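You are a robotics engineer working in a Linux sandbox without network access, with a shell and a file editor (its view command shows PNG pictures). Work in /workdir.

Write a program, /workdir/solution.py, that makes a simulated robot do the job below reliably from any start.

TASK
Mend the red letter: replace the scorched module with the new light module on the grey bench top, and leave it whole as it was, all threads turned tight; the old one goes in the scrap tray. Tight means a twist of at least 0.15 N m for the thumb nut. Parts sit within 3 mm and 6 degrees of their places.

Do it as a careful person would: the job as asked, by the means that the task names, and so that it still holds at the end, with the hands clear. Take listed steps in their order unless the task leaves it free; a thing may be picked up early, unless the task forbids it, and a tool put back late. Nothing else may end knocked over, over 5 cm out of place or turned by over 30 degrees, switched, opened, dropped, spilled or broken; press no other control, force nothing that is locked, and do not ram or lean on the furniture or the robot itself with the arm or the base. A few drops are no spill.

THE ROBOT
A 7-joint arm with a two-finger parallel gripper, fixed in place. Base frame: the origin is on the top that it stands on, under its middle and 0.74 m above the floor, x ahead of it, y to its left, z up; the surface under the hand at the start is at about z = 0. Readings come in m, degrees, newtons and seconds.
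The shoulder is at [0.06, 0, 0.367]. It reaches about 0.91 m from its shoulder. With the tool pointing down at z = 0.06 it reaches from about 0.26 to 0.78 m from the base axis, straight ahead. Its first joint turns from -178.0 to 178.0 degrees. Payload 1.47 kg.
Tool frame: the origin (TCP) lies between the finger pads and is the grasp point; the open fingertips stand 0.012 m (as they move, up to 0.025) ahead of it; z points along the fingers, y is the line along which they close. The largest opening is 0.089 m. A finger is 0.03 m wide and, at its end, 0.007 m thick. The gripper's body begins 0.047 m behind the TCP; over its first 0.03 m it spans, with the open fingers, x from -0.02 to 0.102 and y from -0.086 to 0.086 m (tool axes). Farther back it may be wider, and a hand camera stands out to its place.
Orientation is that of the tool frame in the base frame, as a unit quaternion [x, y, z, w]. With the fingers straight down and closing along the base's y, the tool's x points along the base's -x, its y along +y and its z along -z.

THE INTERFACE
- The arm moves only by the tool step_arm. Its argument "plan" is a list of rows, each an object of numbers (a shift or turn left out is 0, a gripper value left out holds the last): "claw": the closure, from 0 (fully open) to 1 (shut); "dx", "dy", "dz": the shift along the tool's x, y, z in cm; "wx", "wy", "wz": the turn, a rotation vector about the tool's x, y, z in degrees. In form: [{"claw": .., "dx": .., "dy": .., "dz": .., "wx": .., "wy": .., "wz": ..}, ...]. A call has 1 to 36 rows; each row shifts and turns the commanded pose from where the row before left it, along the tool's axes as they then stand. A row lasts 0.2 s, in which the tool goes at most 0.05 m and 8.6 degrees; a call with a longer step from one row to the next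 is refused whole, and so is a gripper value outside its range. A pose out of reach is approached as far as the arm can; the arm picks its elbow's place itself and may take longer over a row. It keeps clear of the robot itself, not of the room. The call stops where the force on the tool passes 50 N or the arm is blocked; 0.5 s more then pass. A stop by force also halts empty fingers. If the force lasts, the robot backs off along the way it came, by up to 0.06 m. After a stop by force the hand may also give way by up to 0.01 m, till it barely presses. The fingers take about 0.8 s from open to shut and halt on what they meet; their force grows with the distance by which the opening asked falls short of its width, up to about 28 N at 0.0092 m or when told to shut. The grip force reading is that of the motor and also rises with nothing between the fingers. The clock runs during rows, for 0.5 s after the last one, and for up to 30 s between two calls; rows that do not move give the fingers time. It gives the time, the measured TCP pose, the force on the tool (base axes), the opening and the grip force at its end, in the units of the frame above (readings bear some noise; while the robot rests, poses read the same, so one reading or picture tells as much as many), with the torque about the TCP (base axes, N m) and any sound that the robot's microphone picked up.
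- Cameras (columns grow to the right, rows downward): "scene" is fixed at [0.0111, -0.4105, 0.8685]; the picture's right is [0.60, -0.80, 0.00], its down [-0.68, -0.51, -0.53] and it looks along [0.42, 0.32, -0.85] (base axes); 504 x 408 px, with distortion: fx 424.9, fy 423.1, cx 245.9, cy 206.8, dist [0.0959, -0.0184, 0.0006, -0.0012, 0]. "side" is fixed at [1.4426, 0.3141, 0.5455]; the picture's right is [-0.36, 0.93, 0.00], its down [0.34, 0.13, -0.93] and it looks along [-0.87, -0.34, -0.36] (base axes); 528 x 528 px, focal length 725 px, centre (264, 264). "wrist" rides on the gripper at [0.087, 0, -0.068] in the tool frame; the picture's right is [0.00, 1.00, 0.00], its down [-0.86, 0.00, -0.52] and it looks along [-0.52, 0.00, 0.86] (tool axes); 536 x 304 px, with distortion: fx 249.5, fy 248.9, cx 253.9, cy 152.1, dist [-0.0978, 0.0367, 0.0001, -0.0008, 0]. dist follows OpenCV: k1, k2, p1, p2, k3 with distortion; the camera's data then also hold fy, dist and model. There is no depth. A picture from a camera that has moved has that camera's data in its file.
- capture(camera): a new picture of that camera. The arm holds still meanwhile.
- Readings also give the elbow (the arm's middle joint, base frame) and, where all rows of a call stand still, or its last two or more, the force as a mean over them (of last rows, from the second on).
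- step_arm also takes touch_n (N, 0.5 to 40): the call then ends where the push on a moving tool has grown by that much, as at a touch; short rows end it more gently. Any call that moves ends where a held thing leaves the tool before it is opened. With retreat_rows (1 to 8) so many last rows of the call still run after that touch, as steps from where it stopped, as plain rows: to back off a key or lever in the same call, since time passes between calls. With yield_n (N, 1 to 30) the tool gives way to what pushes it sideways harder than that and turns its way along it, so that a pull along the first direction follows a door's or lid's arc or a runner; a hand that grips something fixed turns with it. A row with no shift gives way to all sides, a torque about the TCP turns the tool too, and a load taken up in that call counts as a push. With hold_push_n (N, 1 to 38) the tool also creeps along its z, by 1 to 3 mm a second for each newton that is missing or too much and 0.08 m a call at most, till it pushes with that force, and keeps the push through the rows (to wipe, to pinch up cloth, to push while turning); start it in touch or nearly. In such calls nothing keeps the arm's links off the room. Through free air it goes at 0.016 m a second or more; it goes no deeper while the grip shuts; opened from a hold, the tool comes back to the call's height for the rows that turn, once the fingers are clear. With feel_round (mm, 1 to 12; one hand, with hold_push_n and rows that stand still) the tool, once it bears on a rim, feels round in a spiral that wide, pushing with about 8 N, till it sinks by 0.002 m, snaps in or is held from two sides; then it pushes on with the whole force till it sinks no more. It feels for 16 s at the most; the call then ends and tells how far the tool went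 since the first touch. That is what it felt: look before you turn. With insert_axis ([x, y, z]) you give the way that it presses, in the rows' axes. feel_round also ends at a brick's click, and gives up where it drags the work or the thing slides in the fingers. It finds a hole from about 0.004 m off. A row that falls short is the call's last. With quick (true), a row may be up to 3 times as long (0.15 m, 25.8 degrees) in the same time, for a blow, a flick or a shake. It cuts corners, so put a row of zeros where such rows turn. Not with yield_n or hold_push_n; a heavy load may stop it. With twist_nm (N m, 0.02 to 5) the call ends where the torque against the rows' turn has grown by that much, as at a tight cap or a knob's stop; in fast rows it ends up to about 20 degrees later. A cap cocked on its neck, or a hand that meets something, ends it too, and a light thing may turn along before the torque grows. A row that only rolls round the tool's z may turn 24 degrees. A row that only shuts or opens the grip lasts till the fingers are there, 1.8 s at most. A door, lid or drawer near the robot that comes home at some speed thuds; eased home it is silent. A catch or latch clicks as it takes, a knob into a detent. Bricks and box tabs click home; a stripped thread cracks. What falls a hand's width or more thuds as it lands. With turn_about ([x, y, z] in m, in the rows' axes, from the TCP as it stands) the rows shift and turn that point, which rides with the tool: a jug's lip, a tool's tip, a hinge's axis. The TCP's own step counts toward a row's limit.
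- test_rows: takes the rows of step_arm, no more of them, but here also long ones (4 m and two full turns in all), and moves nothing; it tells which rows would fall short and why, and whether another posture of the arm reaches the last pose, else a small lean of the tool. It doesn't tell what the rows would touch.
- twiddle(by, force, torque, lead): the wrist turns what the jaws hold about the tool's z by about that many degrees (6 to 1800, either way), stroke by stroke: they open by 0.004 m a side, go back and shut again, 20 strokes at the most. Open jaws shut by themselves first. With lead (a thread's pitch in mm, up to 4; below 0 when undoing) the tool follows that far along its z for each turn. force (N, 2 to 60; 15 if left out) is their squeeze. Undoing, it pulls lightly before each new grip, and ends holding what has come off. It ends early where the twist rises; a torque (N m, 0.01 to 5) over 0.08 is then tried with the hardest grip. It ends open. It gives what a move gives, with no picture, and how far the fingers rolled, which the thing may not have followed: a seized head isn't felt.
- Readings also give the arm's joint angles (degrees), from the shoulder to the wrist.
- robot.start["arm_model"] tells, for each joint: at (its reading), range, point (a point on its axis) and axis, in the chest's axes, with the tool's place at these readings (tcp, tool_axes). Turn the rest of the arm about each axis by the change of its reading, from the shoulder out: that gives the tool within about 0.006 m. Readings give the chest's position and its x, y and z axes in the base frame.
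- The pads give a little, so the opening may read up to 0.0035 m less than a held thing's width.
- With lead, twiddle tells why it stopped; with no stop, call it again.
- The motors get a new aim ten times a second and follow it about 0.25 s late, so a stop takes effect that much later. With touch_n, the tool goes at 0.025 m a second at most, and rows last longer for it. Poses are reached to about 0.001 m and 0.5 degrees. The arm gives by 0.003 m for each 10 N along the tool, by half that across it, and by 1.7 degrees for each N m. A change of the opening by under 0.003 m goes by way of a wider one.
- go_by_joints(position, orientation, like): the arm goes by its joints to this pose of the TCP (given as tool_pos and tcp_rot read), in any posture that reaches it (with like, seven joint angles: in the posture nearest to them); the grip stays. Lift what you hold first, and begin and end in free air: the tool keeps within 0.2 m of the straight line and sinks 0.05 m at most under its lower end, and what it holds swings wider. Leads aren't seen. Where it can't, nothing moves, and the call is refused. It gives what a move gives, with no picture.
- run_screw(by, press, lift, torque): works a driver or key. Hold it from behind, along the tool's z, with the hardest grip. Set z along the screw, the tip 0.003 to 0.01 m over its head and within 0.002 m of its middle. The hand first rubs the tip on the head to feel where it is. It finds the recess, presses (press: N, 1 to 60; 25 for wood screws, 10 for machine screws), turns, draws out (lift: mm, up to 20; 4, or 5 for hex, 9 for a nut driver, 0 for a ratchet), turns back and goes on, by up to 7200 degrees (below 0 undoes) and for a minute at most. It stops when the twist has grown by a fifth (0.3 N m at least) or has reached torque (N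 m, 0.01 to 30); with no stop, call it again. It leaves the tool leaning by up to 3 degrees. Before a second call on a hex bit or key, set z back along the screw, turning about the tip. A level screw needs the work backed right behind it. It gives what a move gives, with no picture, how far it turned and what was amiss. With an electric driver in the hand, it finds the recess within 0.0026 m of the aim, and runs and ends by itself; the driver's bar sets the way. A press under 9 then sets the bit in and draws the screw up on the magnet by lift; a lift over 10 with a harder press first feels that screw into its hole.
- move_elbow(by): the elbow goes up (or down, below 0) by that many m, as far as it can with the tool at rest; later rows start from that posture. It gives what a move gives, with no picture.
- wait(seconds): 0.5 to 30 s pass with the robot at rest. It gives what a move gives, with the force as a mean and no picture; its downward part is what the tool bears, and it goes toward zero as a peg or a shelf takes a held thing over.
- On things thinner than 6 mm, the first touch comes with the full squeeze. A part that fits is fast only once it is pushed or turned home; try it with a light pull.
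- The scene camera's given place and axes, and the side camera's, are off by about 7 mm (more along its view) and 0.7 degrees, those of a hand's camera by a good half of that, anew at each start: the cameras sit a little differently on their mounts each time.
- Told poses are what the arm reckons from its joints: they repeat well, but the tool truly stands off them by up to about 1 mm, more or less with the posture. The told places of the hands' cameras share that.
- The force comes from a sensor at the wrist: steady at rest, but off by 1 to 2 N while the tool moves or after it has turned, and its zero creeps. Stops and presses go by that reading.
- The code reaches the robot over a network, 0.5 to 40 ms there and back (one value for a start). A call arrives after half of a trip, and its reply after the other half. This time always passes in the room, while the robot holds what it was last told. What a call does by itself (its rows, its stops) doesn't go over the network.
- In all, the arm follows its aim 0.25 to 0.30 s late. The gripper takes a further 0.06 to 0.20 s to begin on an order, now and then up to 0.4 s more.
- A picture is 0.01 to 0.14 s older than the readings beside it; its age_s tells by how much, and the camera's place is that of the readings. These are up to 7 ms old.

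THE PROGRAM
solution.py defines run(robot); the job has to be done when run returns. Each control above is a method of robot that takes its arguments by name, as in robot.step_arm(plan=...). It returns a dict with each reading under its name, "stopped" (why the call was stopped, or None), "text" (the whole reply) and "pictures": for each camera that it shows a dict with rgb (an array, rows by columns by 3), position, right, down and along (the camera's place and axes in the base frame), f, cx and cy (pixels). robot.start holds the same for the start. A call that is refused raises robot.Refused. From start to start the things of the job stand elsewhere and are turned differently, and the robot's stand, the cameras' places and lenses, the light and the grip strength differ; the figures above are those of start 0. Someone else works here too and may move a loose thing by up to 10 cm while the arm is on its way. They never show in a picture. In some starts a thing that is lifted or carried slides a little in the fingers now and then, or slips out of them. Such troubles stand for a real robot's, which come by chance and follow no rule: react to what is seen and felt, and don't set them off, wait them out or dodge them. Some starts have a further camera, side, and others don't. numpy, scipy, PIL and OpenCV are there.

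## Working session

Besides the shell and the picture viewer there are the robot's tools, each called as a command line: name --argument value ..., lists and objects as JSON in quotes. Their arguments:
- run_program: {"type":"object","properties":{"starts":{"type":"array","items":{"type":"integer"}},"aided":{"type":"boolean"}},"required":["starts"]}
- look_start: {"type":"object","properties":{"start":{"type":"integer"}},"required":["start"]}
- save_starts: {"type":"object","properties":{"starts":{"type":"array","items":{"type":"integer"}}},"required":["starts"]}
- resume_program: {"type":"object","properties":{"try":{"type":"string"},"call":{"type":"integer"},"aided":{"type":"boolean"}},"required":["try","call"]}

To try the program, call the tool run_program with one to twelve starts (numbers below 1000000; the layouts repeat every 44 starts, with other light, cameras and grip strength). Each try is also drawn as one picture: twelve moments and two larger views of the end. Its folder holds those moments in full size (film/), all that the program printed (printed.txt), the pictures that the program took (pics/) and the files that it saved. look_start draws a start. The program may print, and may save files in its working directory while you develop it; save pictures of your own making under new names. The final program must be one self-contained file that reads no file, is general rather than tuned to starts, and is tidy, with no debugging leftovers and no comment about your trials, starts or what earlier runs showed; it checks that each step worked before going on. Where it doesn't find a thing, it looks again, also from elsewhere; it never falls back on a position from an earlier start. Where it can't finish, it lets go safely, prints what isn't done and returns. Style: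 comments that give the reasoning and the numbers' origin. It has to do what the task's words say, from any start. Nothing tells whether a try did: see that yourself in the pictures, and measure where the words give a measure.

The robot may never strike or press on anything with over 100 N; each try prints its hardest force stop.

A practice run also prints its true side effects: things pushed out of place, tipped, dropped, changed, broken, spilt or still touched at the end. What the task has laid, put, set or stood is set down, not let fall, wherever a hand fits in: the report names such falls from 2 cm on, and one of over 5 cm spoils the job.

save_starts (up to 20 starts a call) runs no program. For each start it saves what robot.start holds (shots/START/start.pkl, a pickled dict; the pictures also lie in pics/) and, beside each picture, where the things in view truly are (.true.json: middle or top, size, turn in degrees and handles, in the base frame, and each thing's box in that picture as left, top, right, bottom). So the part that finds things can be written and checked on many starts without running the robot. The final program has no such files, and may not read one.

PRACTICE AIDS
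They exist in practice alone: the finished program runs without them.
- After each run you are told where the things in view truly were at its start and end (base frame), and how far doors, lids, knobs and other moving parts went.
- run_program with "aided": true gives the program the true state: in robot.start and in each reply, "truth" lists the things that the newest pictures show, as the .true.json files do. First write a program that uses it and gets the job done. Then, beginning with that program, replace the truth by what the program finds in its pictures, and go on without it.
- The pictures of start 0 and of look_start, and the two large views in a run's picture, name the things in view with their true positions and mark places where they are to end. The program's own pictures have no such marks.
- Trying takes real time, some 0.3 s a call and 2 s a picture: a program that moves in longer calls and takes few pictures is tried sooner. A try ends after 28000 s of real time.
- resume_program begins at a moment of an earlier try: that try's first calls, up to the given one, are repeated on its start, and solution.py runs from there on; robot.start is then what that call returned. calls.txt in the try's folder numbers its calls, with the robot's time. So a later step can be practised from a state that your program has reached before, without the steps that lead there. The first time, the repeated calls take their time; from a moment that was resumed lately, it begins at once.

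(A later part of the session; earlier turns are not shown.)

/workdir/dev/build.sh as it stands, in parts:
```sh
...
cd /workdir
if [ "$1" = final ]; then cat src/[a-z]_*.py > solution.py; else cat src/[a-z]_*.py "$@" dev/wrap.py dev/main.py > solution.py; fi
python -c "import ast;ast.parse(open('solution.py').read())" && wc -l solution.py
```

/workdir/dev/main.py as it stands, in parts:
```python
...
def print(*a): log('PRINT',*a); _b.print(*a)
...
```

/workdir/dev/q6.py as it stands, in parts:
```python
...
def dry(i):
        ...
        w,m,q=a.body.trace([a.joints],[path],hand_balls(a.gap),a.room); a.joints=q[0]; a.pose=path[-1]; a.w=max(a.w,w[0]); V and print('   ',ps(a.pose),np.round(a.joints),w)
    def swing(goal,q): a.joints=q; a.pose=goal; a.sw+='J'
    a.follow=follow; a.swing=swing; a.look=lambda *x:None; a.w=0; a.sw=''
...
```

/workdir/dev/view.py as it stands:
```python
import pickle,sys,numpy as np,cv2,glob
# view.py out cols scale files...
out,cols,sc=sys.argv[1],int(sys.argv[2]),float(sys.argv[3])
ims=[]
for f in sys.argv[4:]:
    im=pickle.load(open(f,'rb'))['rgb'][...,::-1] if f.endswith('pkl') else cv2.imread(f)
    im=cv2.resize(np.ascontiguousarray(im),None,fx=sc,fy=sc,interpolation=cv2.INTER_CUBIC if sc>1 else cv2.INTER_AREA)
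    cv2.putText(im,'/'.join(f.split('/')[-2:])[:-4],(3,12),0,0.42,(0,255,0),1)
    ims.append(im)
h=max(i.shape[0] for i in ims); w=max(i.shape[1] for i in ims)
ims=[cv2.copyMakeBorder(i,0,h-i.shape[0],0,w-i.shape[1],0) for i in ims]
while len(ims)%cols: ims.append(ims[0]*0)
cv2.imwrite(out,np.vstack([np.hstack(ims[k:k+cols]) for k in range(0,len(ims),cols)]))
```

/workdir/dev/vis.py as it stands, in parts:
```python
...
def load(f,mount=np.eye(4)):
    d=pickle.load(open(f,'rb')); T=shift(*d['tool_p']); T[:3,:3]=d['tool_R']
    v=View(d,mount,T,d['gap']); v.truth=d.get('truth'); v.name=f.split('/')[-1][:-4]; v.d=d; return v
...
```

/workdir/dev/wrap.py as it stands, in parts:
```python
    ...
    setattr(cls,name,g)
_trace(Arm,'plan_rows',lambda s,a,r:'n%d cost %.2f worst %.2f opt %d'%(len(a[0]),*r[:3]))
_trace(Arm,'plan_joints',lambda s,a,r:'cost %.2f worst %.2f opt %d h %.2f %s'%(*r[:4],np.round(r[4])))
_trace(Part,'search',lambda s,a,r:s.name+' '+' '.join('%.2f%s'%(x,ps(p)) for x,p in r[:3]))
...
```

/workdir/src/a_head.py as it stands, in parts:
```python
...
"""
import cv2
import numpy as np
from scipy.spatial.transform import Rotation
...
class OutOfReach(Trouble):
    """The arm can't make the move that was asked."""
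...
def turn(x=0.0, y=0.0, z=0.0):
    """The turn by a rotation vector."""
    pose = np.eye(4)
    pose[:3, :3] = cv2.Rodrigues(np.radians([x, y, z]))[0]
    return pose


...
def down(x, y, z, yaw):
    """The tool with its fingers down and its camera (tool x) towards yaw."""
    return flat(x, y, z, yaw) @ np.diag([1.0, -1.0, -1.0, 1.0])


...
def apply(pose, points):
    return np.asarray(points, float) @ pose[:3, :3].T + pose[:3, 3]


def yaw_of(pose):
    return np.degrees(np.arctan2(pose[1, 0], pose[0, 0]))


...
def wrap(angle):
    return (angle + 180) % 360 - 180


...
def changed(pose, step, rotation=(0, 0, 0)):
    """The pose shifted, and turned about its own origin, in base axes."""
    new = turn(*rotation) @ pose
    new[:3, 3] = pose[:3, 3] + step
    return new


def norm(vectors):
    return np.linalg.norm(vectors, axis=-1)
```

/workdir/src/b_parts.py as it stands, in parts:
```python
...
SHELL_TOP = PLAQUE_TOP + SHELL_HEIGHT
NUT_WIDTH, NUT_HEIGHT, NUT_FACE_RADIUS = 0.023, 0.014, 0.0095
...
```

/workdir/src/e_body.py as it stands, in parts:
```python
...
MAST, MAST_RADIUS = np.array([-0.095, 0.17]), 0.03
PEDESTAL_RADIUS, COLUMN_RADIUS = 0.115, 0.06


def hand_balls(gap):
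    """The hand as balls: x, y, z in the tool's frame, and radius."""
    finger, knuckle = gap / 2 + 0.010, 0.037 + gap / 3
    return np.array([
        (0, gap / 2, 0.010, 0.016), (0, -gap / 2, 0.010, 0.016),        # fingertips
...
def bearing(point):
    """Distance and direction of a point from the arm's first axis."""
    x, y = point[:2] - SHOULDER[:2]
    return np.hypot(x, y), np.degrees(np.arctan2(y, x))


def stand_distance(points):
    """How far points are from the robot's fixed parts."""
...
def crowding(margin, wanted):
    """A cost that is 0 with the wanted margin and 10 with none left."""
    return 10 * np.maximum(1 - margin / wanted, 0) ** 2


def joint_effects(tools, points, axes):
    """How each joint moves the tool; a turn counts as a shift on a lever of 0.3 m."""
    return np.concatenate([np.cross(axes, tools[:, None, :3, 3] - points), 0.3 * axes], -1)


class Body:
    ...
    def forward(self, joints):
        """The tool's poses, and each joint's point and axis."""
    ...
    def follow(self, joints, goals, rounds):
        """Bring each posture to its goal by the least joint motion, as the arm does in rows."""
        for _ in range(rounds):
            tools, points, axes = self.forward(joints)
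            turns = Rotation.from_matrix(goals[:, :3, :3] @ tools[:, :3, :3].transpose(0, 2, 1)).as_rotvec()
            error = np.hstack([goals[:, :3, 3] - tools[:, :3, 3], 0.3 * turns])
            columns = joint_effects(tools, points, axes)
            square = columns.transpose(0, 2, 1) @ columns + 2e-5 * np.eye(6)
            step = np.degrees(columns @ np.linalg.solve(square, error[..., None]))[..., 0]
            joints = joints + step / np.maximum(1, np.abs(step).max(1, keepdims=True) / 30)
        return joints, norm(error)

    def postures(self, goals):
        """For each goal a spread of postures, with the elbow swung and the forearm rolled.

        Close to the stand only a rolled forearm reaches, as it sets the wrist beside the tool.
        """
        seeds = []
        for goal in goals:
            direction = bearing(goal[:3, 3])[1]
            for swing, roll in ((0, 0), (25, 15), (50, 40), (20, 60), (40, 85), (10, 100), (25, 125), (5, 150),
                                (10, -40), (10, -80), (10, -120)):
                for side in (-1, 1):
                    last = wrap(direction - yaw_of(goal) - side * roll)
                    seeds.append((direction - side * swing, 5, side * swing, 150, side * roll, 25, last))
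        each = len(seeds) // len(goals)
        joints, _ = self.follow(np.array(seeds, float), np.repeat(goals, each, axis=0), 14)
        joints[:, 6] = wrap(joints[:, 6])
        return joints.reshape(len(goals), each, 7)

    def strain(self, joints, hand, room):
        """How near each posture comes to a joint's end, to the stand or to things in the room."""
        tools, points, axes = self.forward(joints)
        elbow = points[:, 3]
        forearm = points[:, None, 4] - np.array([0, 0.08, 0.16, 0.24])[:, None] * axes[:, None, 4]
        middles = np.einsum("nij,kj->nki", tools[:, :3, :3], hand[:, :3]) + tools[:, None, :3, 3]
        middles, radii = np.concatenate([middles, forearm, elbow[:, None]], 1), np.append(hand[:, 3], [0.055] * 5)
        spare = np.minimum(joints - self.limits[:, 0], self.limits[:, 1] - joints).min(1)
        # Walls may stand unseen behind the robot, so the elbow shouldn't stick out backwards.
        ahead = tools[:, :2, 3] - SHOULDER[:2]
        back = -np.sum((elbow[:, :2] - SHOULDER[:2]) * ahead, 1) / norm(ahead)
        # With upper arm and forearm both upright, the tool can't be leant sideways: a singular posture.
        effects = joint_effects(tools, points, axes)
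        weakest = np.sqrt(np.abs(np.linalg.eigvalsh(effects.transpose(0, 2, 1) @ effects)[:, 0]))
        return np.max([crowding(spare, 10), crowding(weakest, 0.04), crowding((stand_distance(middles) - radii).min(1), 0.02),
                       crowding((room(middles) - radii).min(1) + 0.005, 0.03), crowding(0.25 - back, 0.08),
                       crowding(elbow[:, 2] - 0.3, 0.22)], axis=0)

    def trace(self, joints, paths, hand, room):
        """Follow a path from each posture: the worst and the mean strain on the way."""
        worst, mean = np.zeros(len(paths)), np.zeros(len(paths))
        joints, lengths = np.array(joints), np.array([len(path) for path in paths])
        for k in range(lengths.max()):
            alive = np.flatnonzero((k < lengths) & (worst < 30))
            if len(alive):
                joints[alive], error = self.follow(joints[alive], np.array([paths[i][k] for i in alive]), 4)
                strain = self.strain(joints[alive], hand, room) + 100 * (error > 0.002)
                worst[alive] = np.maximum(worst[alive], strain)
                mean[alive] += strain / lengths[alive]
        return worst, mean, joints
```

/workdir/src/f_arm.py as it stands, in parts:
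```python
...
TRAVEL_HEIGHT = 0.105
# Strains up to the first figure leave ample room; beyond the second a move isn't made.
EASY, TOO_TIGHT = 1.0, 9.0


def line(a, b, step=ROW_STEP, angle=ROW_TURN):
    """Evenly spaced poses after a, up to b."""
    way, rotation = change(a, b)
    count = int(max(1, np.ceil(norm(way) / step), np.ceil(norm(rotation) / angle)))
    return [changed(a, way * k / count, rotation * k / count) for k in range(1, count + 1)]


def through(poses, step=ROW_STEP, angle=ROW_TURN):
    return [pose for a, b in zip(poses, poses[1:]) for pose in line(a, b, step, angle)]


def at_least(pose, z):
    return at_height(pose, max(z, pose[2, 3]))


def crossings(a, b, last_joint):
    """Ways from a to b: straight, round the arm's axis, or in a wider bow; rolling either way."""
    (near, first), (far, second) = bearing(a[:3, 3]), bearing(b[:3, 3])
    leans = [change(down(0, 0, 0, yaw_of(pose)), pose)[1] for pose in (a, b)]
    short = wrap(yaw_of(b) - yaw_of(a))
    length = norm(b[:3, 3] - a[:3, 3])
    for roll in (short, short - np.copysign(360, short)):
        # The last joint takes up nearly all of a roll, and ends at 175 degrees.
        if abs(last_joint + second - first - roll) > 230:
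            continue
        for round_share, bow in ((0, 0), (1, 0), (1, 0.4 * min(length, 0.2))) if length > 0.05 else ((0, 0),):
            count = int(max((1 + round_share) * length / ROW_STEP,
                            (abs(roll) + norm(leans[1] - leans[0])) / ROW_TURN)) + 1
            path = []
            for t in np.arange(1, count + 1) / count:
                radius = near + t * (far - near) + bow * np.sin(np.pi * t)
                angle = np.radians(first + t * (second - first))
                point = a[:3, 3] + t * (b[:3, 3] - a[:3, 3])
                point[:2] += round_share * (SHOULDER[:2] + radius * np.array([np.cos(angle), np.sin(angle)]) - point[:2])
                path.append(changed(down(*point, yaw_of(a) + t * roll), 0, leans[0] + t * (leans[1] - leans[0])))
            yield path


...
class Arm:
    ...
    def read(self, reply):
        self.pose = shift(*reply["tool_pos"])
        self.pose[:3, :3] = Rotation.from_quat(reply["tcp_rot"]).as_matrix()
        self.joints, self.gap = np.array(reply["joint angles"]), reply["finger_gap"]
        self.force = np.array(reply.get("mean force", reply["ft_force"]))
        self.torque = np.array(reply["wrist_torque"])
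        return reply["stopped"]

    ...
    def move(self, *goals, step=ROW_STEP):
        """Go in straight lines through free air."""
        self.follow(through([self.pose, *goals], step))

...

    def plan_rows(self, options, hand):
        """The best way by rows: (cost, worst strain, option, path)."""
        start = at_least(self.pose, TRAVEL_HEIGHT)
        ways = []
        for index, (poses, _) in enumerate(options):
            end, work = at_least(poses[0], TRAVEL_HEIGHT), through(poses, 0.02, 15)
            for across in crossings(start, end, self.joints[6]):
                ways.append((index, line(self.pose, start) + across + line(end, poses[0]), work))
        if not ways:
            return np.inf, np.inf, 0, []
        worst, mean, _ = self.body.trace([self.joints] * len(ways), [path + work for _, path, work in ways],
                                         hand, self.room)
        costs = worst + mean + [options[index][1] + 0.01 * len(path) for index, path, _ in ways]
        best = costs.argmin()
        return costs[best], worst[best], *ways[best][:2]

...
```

View /workdir/dev/m.png

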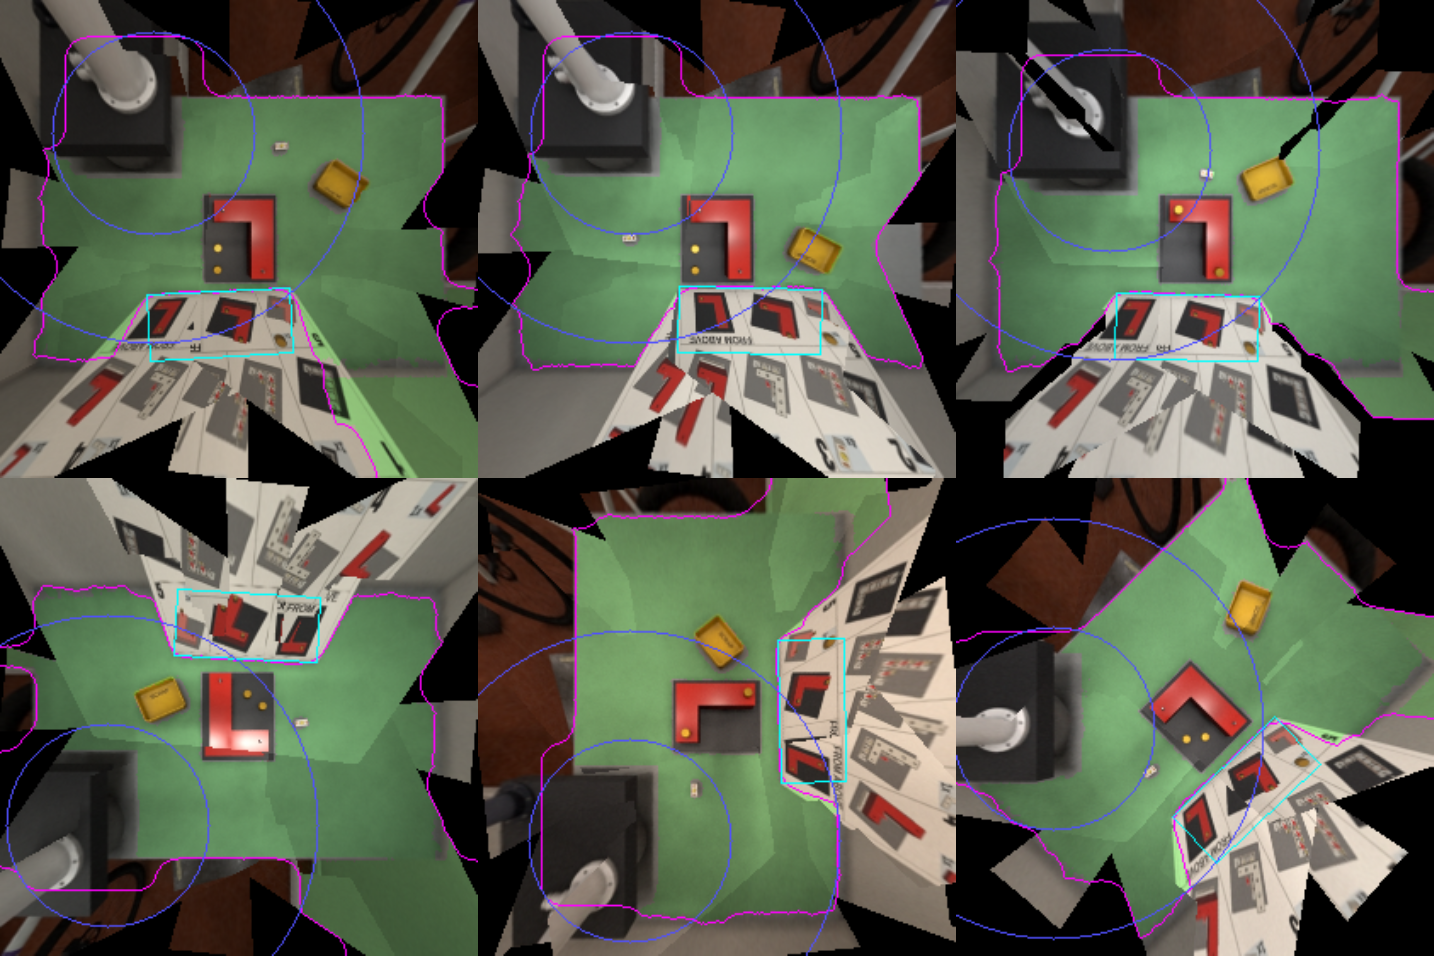

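```bash
cd /workdir; python - <<'E'
import re
def sub(f,a,b):
    s=open(f).read(); assert s.count(a)==1,(f,a,s.count(a)); open(f,'w').write(s.replace(a,b))
def between(f,a,b,new):
    s=open(f).read(); i=s.index(a); j=s.index(b,i); open(f,'w').write(s[:i]+new+s[j:])
f='src/e_body.py'
sub(f,"""            columns = joint_effects(tools, points, axes)
            square""","""            if norm(error).max() < 0.0003:
                break
            columns = joint_effects(tools, points, axes)
            square""")
between(f,"    def postures(self, goals):","    def strain(",'''    def postures(self, goals):
        """For each goal a spread of postures, with the elbow swung and the forearm rolled either way."""
        kinds = np.vstack([POSTURES, POSTURES * (-1, 1, -1, 1, -1, 1, 1)])
        goals, joints = np.repeat(goals, len(kinds), axis=0), np.tile(kinds, (len(goals), 1))
        joints[:, 0] += [bearing(goal[:3, 3])[1] for goal in goals]
        joints[:, 6] = [yaw_of(tool) - yaw_of(goal) for tool, goal in zip(self.forward(joints)[0], goals)]
        joints, _ = self.follow(joints, goals, 14)
        joints[:, 6] = wrap(joints[:, 6])
        return joints.reshape(-1, len(kinds), 7)

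''')
sub(f,"""PEDESTAL_RADIUS, COLUMN_RADIUS = 0.115, 0.06
""","""PEDESTAL_RADIUS, COLUMN_RADIUS = 0.115, 0.06
# Joint angles to begin a search from, for a tool straight ahead. Close to the stand only those with
# a rolled forearm reach, as that sets the wrist beside the tool instead of behind it.
POSTURES = np.array([(-swing, 5, swing, 150, roll, 25, 0) for swing, roll in (
    (0, 0), (25, 15), (50, 40), (20, 60), (40, 85), (10, 100), (25, 125), (10, -40), (10, -80), (10, -120))]
    + [(-114, 57, 81, 171, -93, 56, 0), (-65, 34, 83, 173, 94, -34, 0), (-45, 9, 66, 170, 128, -10, 0)], float)
""")
sub(f,"for i in alive]), 4)","for i in alive]), 6)")
sub(f,"""        return np.max([crowding(spare, 10), crowding(weakest, 0.04), crowding((stand_distance(middles) - radii).min(1), 0.02),
""","""        return np.max([crowding(spare, 10), crowding(weakest, 0.04),
                       crowding((stand_distance(middles) - radii).min(1), 0.02),
""")
f='src/f_arm.py'
between(f,"    def plan_rows(self","    def swing(",'''    def plan_rows(self, options, hand, height):
        """The best way by rows, crossing at that height: (cost, worst strain, option, path)."""
        rise, risen = self.rise(height)
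        ways = []
        for index, (poses, _) in enumerate(options):
            end, work = at_least(poses[0], height), through(poses, 0.02, 15)
            for across in crossings(rise[-1], end, risen[6]):
                ways.append((index, across + line(end, poses[0]), work))
        if not ways:
            return np.inf, np.inf, 0, []
        worst, mean, _ = self.body.trace([risen] * len(ways), [path + work for _, path, work in ways], hand, self.room)
        costs = worst + mean + [options[index][1] + 0.01 * len(path) for index, path, _ in ways]
        best = costs.argmin()
        return costs[best], worst[best], ways[best][0], rise + ways[best][1]

    def plan_joints(self, options, hand, height):
        """The best change of posture at that height: (cost, worst strain, option, height, posture)."""
        _, risen = self.rise(height)
        postures = self.body.postures([poses[0] for poses, _ in options])
        indices = np.repeat(np.arange(len(options)), postures.shape[1])
        postures = postures.reshape(-1, 7)
        works = [through([poses[0], *poses], 0.02, 15) for poses, _ in options]
        worst, mean, _ = self.body.trace(postures, [works[i] for i in indices], hand, self.room)
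        # Traced upwards, each posture gives the one from which the rows will lead down to it.
        ups = [line(poses[0], at_least(poses[0], height), 0.015) for poses, _ in options]
        rising, _, postures = self.body.trace(postures, [ups[i] for i in indices], hand, self.room)
        worst = np.maximum(worst, rising)

        def room(points):
            return np.minimum(self.room(points), points[..., 2] - SHELL_TOP - NUT_HEIGHT) - 0.02

        for t in np.linspace(0, 1, 16)[1:]:
            worst = np.maximum(worst, self.body.strain(risen + t * (postures - risen), hand, room, by_rows=False))
        swing = np.abs(postures - risen).max(1)
        costs = worst + mean + np.array([cost for _, cost in options])[indices] + 1 + 0.003 * swing
        best = costs.argmin()
        return costs[best], worst[best], indices[best], height, postures[best]

    def rise(self, height):
        """The way straight up to that height, which is always free, and the posture at its end."""
        path, joints = line(self.pose, at_least(self.pose, height)), self.joints[None]
        for pose in path:
            joints, _ = self.body.follow(joints, pose[None], 8)
        return path, joints[0]

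    def go(self, options, limit=TOO_TIGHT):
        """Go to the first pose of the best option, in a posture fit for its further poses.

        An option is a list of poses and a cost for choosing it. Gives the index of the one chosen.
        """
        hand = np.vstack([hand_balls(self.gap), self.load])
        # A cramped posture has to be left, by a way that is no worse than it.
        limit = max(limit, self.body.strain(self.rise(TRAVEL_HEIGHT)[1][None], hand, self.room)[0] + EASY)
        cost, worst, index, path = self.plan_rows(options, hand, TRAVEL_HEIGHT)
        if worst > EASY or cost > min(cost for _, cost in options) + 2 * EASY:
            other = min((self.plan_joints(options, hand, height) for height in (0.17, 0.32)), key=lambda p: p[0])
            if other[0] < cost and other[1] < limit:
                _, _, index, height, posture = other
                self.move(at_least(self.pose, height))
                self.swing(at_least(options[index][0][0], height), posture)
                self.move(options[index][0][0], step=0.025)
                return index
        if worst > limit:
            raise OutOfReach("the arm has no room for the move")
        self.follow(path)
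        return index

''')
f='src/e_body.py'
sub(f,"def strain(self, joints, hand, room):","def strain(self, joints, hand, room, by_rows=True):")
sub(f,"crowding(weakest, 0.04),","by_rows * crowding(weakest, 0.04),")
open('dev/ed.py','w').write('''def sub(f,a,b):
    f='/workdir/'+f; s=open(f).read(); assert s.count(a)==1,(f,a,s.count(a)); open(f,'w').write(s.replace(a,b))
def between(f,a,b,new):
    f='/workdir/'+f; s=open(f).read(); i=s.index(a); j=s.index(b,i) if b else len(s); open(f,'w').write(s[:i]+new+s[j:])
''')
E
(python dev/q6.py $(seq 0 2 43) > /tmp/a.txt 2>&1 &  python dev/q6.py $(seq 1 2 43) > /tmp/b.txt 2>&1; wait); sort -n /tmp/a.txt /tmp/b.txt | sed 's/ | /|/g'
```

```text
0 ov 0|cal 0|nut/180 0|nut/180 0J|shell/0 1|c/0 1|c/0 0|c/0 0|c/0 0|mod FAIL|lean/y45,l28 1 8s
1 ov 0|cal 0|nut/180 0|nut/180 0J|shell/0 0J|c/1 0|c/1 0|c/0 0|c/1 1|mod FAIL|lean/y255,l-16 2 8s
2 ov 0|cal 0|nut/180 0|nut/180 35J|shell/0 0J|c/1 0|c/1 0|c/1 0|c/1 0J|mod/0 0 4s
3 ov 0|cal 0|nut/180 0|nut/180 0J|shell/0 0|c/1 0|c/1 0|c/0 0|c/0 0|mod/1 0 4s
4 ov 0|cal 0|nut/180 0J|nut/180 1J|shell/0 0J|c/1 1|c/0 0|c/1 0J|c/1 0J|mod/1 0 6s
5 ov 0|cal 0|nut/180 0|nut/120 1J|shell/0 0|c/1 0|c/1 0|c/0 0|c/1 0|mod/1 0 4s
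6 ov 0|cal 0|nut/180 0|nut/180 0J|shell/0 0|c/1 0|c/1 0|c/0 0|c/1 0|mod/1 0 3s
7 ov 0|cal 0|nut/180 0|nut/180 0|shell/0 0|c/1 0|c/1 0|c/0 0|c/1 0|mod/0 24J 3s
8 ov 0|cal 0|nut/180 0|nut/180 0|shell/0 0|c/1 0|c/1 0|c/0 0|c/1 0|mod/0 0J 3s
9 ov 0|cal 0|nut/180 0|nut/180 0|shell/0 0|c/1 0|c/1 0|c/1 0|c/1 0|mod/1 1 2s
10 ov 0J|cal 1|nut/180 1|nut/180 0|shell/0 0J|c/1 0|c/1 0|c/0 0|c/0 0|mod/0 0 3s
11 ov 0|cal 0|nut/180 0|nut/180 1|shell/0 0|c/0 0|c/0 0|c/0 0|c/0 0|mod FAIL|lean/y270,l-28 0 3s
12 ov 0|cal 0|nut/180 0|nut/180 0J|shell/0 0|c/1 0|c/1 0|c/0 0|c/0 0|mod FAIL|lean/y0,l16 0 5s
13 ov 0|cal 0|nut/180 0|nut/180 0J|shell/0 0|c/1 0|c/1 0|c/0 0|c/0 0|mod/1 0 4s
14 ov 0|cal 0|nut/180 0|nut/180 0|shell/0 0|c/1 0|c/1 0|c/1 0|c/1 0|mod/1 0 3s
15 ov 0|cal 0|nut/180 0|nut/180 0|shell/0 0|c/1 0|c/1 0|c/1 0|c/1 0|mod/0 0 2s
16 ov 0|cal 0|nut/180 0|nut/120 0|shell/0 0|c/1 0|c/1 0|c/1 0|c/1 0J|mod/1 0 3s
17 ov 0|cal 0|nut/180 0J|nut/180 2|shell/0 1J|c/1 0|c/1 0|c/0 0J|c/1 0|mod/1 0 6s
18 ov 0|cal 0|nut/180 0|nut/180 0|shell/0 1|c/1 0|c/1 0|c/1 0|c/1 0|mod/0 0 2s
19 ov 0|cal 0|nut/180 0|nut/180 0J|shell/0 0|c/1 0|c/1 0|c/0 0|c/0 0|mod FAIL|lean/y270,l28 1 5s
20 ov 0|cal 0JJ|nut/180 0|nut/180 0|shell/0 0|c/1 0|c/1 0|c/1 0|c/1 0|mod/0 0 3s
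21 ov 0|cal 0|nut/180 0|nut/180 0J|shell/0 0|c/1 0|c/1 0|c/0 0|c/0 0|mod/0 0 4s
22 ov 0|cal 0|nut/180 0|nut/180 6J|shell/0 0J|c/1 0|c/1 0|c/1 0|c/1 0J|mod/1 0 4s
23 ov 0|cal 0|nut/180 0|nut/60 1J|shell/0 0|c/1 0|c/1 0|c/0 0|c FAIL|mod/1 0 3s
24 ov 0|cal 0|nut/180 0J|nut/180 1J|shell/0 0J|c/1 1|c/0 0|c/1 0J|c/1 0J|mod/0 0 6s
25 ov 0|cal 0|nut/180 0|nut/120 1J|shell/0 0|c/1 0|c/1 0|c/0 0|c/1 0|mod/0 1 4s
26 ov 0|cal 0|nut/180 0|nut/120 0|shell/0 0J|c/1 0|c/1 0|c/0 0|c/0 0|mod/1 0 3s
27 ov 0|cal 0|nut/180 0|nut/180 0|shell/0 0J|c/1 0|c/1 0|c/1 0|c/1 0|mod/0 0 3s
28 ov 1JJ|cal 0|nut/180 0|nut FAIL|shell/0 0J|c/1 0|c/1 0|c/0 0|c/1 0|mod FAIL|lean/y225,l16 0 4s
29 ov 0|cal 0|nut/180 0|nut/180 0|shell/0 0J|c/1 0|c/1 0|c/1 0|c/1 0J|mod/0 0 3s
30 ov 0|cal 0|nut/180 0|nut/180 0J|shell/0 0|c/1 0|c/1 0|c/0 0|c/0 0|mod/0 0 4s
31 ov 0|cal 0|nut/180 0|nut/180 32J|shell/0 0J|c/1 0|c/1 0|c/1 0|c/1 0J|mod FAIL|lean/y270,l-16 1 5s
32 ov 2JJ|cal 1|nut/180 0|nut/180 0J|shell/0 0|c/1 0|c/1 0|c/0 0|c/1 0|mod/1 1 4s
33 ov 1JJ|cal 0J|nut/180 0|nut/180 0J|shell/0 0|c/1 0|c/1 0|c/0 0|c/0 0|mod FAIL|lean/y0,l-16 0 5s
34 ov 0|cal 0|nut/180 0|nut/180 0|shell/0 0|c/1 0|c/1 0|c/0 0|c/0 0|mod/1 0 3s
35 ov 0|cal 0|nut/180 0|nut/120 1J|shell/0 0|c/1 0|c/1 0|c/0 0|c/1 0|mod/1 0 4s
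36 ov 0|cal 0|nut/180 0|nut/180 0|shell/0 0|c/1 0|c/1 0|c/1 0|c/1 0|mod/0 0J 3s
37 ov 0|cal 0J|nut/180 0|nut/180 0|shell/0 0|c/1 0|c/1 0|c/0 0|c/0 0|mod/0 0 3s
38 ov 0|cal 0|nut/180 0|nut/180 0J|shell/0 0|c/1 0|c/1 0|c/0 0|c/1 0|mod FAIL|lean/y330,l-16 0 5s
39 ov 0|cal 0|nut/180 0|nut/180 0J|shell/0 1|c/0 1|c/0 0|c/0 0|c/0 0|mod/0 1 4s
40 ov 0|cal 0|nut/180 0|nut/180 0J|shell/0 0|c/1 0|c/1 0|c/0 0|c/0 0|mod/0 0 5s
41 ov 0|cal 0|nut/180 0|nut/180 0J|shell/0 0|c/1 0|c/1 0|c/0 0|c/0 0|mod/1 0 5s
42 ov 0|cal 0|nut/180 0|nut/180 0J|shell/0 0|c/1 0|c/1 0|c/0 0|c/0 0|mod/1 0 4s
43 ov 0|cal 0|nut/180 0|nut/180 2|shell/0 1|c/0 0|c/0 0|c/1 0|c/0 0|mod FAIL|lean/y90,l-40 0J 7s
```

```bash
cd /workdir; python - <<'E'
exec(open('dev/ed.py').read())
f='src/f_arm.py'
between(f,"    def plan_rows(self","    def swing(",'''    def posture_after(self, path):
        joints = self.joints[None]
        for pose in path:
            joints, _ = self.body.follow(joints, pose[None], 8)
        return joints[0]

    def plan_rows(self, options, hand, height):
        """The best way by rows: straight up, across at that height, and down."""
        rise = line(self.pose, at_least(self.pose, height))
        risen, ways = self.posture_after(rise), []
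        for index, (poses, _) in enumerate(options):
            end, work = at_least(poses[0], height), through(poses, 0.02, 15)
            ways += [(index, across + line(end, poses[0]), work) for across in crossings(rise[-1], end, risen[6])]
        if not ways:
            return Plan(np.inf, np.inf)
        worst, mean, _ = self.body.trace([risen] * len(ways), [path + work for _, path, work in ways], hand, self.room)
        costs = worst + mean + [options[index][1] + 0.01 * len(path) for index, path, _ in ways]
        index, path, _ = ways[costs.argmin()]
        return Plan(costs.min(), worst[costs.argmin()], index, rise + path)

    def plan_joints(self, options, hand, height):
        """The best way with a change of posture, which is made in the open at that height."""
        leave = way_out(self.pose, height)
        risen = self.posture_after(leave)
        postures = self.body.postures([poses[0] for poses, _ in options])
        indices = np.repeat(np.arange(len(options)), postures.shape[1])
        # Traced outwards, each posture gives the one from which rows should lead back to it.
        outs = [way_out(poses[0], height) for poses, _ in options]
        _, _, postures = self.body.trace(postures.reshape(-1, 7), [outs[i] for i in indices], hand, self.room)
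        backs = [out[::-1] + through([poses[0], *poses], 0.02, 15) for out, (poses, _) in zip(outs, options)]
        worst, mean, _ = self.body.trace(postures, [backs[i] for i in indices], hand, self.room)

        def room(points):
            return np.minimum(self.room(points), points[..., 2] - SHELL_TOP - NUT_HEIGHT) - 0.02

        for t in np.linspace(0, 1, 16)[1:]:
            worst = np.maximum(worst, self.body.strain(risen + t * (postures - risen), hand, room, by_rows=False))
        swing = np.abs(postures - risen).max(1)
        costs = worst + mean + np.array([cost for _, cost in options])[indices] + EASY + 0.003 * swing
        best = costs.argmin()
        index = indices[best]
        return Plan(costs[best], worst[best], index, leave, postures[best], outs[index][::-1] + options[index][0][:1])

    def go(self, options, limit=TOO_TIGHT):
        """Go to the first pose of the best option, in a posture fit for its further poses.

        An option is a list of poses and a cost for choosing it. Gives the index of the one chosen.
        """
        hand = np.vstack([hand_balls(self.gap), self.load])
        plans = [self.plan_rows(options, hand, TRAVEL_HEIGHT)]
        if plans[0].strain > EASY or plans[0].cost > min(cost for _, cost in options) + 2 * EASY:
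            plans += [self.plan_joints(options, hand, height) for height in (0.17, 0.32)]
        # A cramped posture has to be left, by a way that is no worse than it.
        limit = max(limit, self.body.strain(self.joints[None], hand, self.room)[0] + EASY)
        plan = min((plan for plan in plans if plan.strain < limit), key=lambda plan: plan.cost, default=None)
        if plan is None:
            raise OutOfReach("the arm has no room for the move")
        self.follow(plan.path)
        if plan.posture is not None:
            self.swing(plan.onward[0], plan.posture)
            self.follow(plan.onward)
        return plan.option

''')
sub(f,'''EASY, TOO_TIGHT = 1.0, 9.0
''','''EASY, TOO_TIGHT = 1.0, 9.0

# A way to an option: a path of rows, and then perhaps a change of posture and an onward path.
Plan = namedtuple("Plan", "cost strain option path posture onward", defaults=[None] * 4)
''')
sub(f,'''def crossings(''','''def way_out(pose, height):
    """The path into the open: up to that height, and 0.24 or more from the arm's axis."""
    radius, direction = bearing(pose[:3, 3])
    outwards = apply(turn(z=direction), (max(0, 0.24 - radius), 0, 0))
    return through([pose, at_least(pose, TRAVEL_HEIGHT), at_least(changed(pose, outwards), height)], 0.02)


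def crossings(''')
sub('src/a_head.py','import cv2\n','from collections import namedtuple\n\nimport cv2\n')
sub('dev/wrap.py',"'cost %.2f worst %.2f opt %d h %.2f %s'%(*r[:4],np.round(r[4]))","'cost %.2f worst %.2f opt %d h %.2f %s'%(*r[:3],a[2],np.round(r[4]))")
sub('dev/wrap.py',"worst %.2f opt %d'%(len","worst %.2f opt %s'%(len")
E
(python dev/q6.py 2 7 22 23 28 31 > /tmp/a.txt 2>&1 &  python dev/q6.py 0 1 5 17 32 33 43 > /tmp/b.txt 2>&1; wait); sort -n /tmp/a.txt /tmp/b.txt | sed 's/ | /|/g'
```

```text
0 ov 0|cal 0|nut/180 0|nut/180 0J|shell/0 1|c/0 1|c/0 0|c/0 0|c/0 0|mod FAIL|lean/y45,l28 1 9s
1 ov 0|cal 0|nut/180 0|nut/180 0J|shell/0 0J|c/1 0|c/1 0|c/0 0|c/1 1|mod FAIL|lean/y255,l-16 2 10s
2 ov 0|cal 0|nut/180 0|nut/180 30J|shell/0 0J|c/1 0|c/1 0|c/1 0|c/1 0J|mod/0 0 4s
5 ov 0|cal 0|nut/180 0|nut/180 2J|shell/0 0|c/1 0|c/1 0|c/0 0|c/1 0|mod/1 0 5s
7 ov 0|cal 0|nut/180 0|nut/180 0|shell/0 0|c/1 0|c/1 0|c/0 0|c/1 0|mod/0 24J 3s
17 ov 0|cal 0|nut/180 0J|nut/180 2|shell/0 1J|c/1 0|c/1 0|c/0 0J|c/1 0|mod/1 0 7s
22 ov 0|cal 0|nut/180 0|nut/180 2J|shell/0 0J|c/1 0|c/1 0|c/1 0|c/1 0J|mod/1 0 4s
23 ov 0|cal 0|nut/180 0|nut/120 1J|shell/0 0|c/1 0|c/1 0|c/1 0|c FAIL|mod/1 1 5s
28 ov 1JJ|cal 0|nut/180 0|nut/120 103J|shell/0 2|c/1 0|c/1 0|c/1 0|c/1 0|mod FAIL|lean/y225,l16 0 6s
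31 ov 0|cal 0|nut/180 0|nut/180 33J|shell/0 0J|c/1 0|c/1 0|c/1 0|c/1 0J|mod FAIL|lean/y270,l-16 1 6s
32 ov 2JJ|cal 1|nut/180 0|nut/180 0J|shell/0 0|c/1 0|c/1 0|c/0 0|c/1 0|mod/1 0 4s
33 ov 1JJ|cal 0J|nut/180 0|nut/180 0J|shell/0 0|c/1 0|c/1 0|c/0 0|c/0 0|mod/0 1J 5s
43 ov 0|cal 0|nut/180 0|nut/180 2|shell/0 1|c/0 0|c/0 0|c/1 0|c/0 0|mod FAIL|lean/y90,l-40 0J 9s
```

```bash
cd /workdir; python dev/q6.py 2 | sed -n '18,27p'; python dev/q6.py 7 | tail -7; python dev/q6.py 28 | sed -n '20,29p'; python -c "
import pickle;s=pickle.load(open('shots/0/start.pkl','rb'));print(s['arm_model']['range'])"
```

```text
nut/180
    (256.0 -165.0 170.0 yaw 75.00 tilt 180.00) [ -54.  -26.   17.  171.   13.   35. -124.] [0.]
    (256.0 -165.0 320.0 yaw 75.00 tilt 180.00) [ -54.  -45.   13.  157.   10.   67. -124.] [30.48]
    (202.0 -91.0 117.9 yaw -150.00 tilt 180.00) [-114.   34.  101.  169.  115.  -38.   18.] [0.]
    (202.0 -91.0 77.9 yaw 30.00 tilt 180.00) [ -99.   38.   83.  173.   92.  -37. -140.] [0.64]
nut/180
    (256.0 -165.0 170.0 yaw -15.00 tilt 180.00) [-115.   40.   95.  148.  125.  -52. -143.] [0.]
    (256.0 -165.0 320.0 yaw -15.00 tilt 180.00) [-127.   45.  120.  135.  140.  -76. -152.] [0.]
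    (304.0 -142.0 83.6 yaw 90.00 tilt 180.00) [ -30.    4.    0.  166.   -0.    9. -120.] [0.]
    (304.0 -142.0 83.6 yaw 90.00 tilt 180.00) [ -30.    4.    0.  166.   -0.    9. -120.] [0.]
    (241.0 345.0 83.3 yaw 90.00 tilt 180.00) [ 26.  21.  31. 144. -31.  21.  -5.] [0.]
c/1
    (241.0 345.0 170.0 yaw 90.00 tilt 180.00) [ 14.   2.  49. 145.  -3.  34. -26.] [0.]
    (210.0 91.0 69.8 yaw -32.00 tilt 180.00) [-27.  27.  77. 172.  93. -26. -13.] [0.67]
    (210.0 91.0 69.8 yaw -32.00 tilt 180.00) [ -7.   1.  61. 180.  66.  -1.  20.] [24.08]
mod/0
7 ov 0 | cal 0 | nut/180 0 | nut/180 0 | shell/0 0 | c/1 0 | c/1 0 | c/0 0 | c/1 0 | mod/0 24J 3s
nut/180
    (267.0 -121.5 170.0 yaw 75.00 tilt 180.00) [ -68.  -39.   48.  171.   41.   45. -134.] [0.15]
    (267.0 -121.5 320.0 yaw 75.00 tilt 180.00) [ -70.  -57.   31.  155.   26.   79. -132.] [0.01]
    (202.0 -41.0 117.9 yaw -150.00 tilt 180.00) [-123.    9.  118.  165.  156.  -21.  -12.] [1.92]
    (202.0 -41.0 77.9 yaw -30.00 tilt 180.00) [-64.   9.  71. 171. 124. -10.  31.] [103.14]
nut/120
    (267.0 -121.5 170.0 yaw -30.00 tilt 180.00) [-107.   50.   99.  153.  118.  -59. -109.] [1.61]
    (304.0 -92.0 83.6 yaw 90.00 tilt 180.00) [-39.  20.  25. 142. 156. -21.  97.] [0.]
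    (304.0 -92.0 83.6 yaw 90.00 tilt 180.00) [-40.  21.  27. 142. 154. -21. 100.] [0.]
shell/0
[[-175.0, 175.0], [-116.0, 118.0], [-175.0, 175.0], [-3.0, 181.0], [-175.0, 175.0], [-95.0, 178.0], [-175.0, 175.0]]
```

```bash
cd /workdir; grep -A1 "cap wrist" runs/013_start18/log.txt | grep -B1 "odule\|MODULE\|tray" | grep cap | tr '\n' ' '; python dev/view.py dev/m.png 3 0.95 runs/013_start18/s_0{134,137,141,144,149,154,164,176}.pkl 2>&1 | tail -1;  ls runs/013_start18/s_01[2-7]*
```

```text
564 #134 cap wrist 571 #139 cap wrist 575 #144 cap wrist 581 #147 cap wrist 597 #154 cap wrist 601 #157 cap wrist 606 #161 cap wrist 613 #164 cap wrist 623 #171 cap wrist 630 #176 cap wrist FileNotFoundError: [Errno 2] No such file or directory: 'runs/013_start18/s_0137.pkl'
runs/013_start18/s_0123.pkl
runs/013_start18/s_0127.pkl
runs/013_start18/s_0134.pkl
runs/013_start18/s_0136.pkl
runs/013_start18/s_0139.pkl
runs/013_start18/s_0144.pkl
runs/013_start18/s_0147.pkl
runs/013_start18/s_0154.pkl
runs/013_start18/s_0157.pkl
runs/013_start18/s_0161.pkl
runs/013_start18/s_0164.pkl
runs/013_start18/s_0171.pkl
runs/013_start18/s_0176.pkl
runs/013_start18/s_0178.pkl
```

```bash
cd /workdir; python dev/view.py dev/m.png 3 0.95 runs/013_start18/s_0{123,127,136,139,144,147,157,164,176}.pkl
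```

```text
(no output)
```

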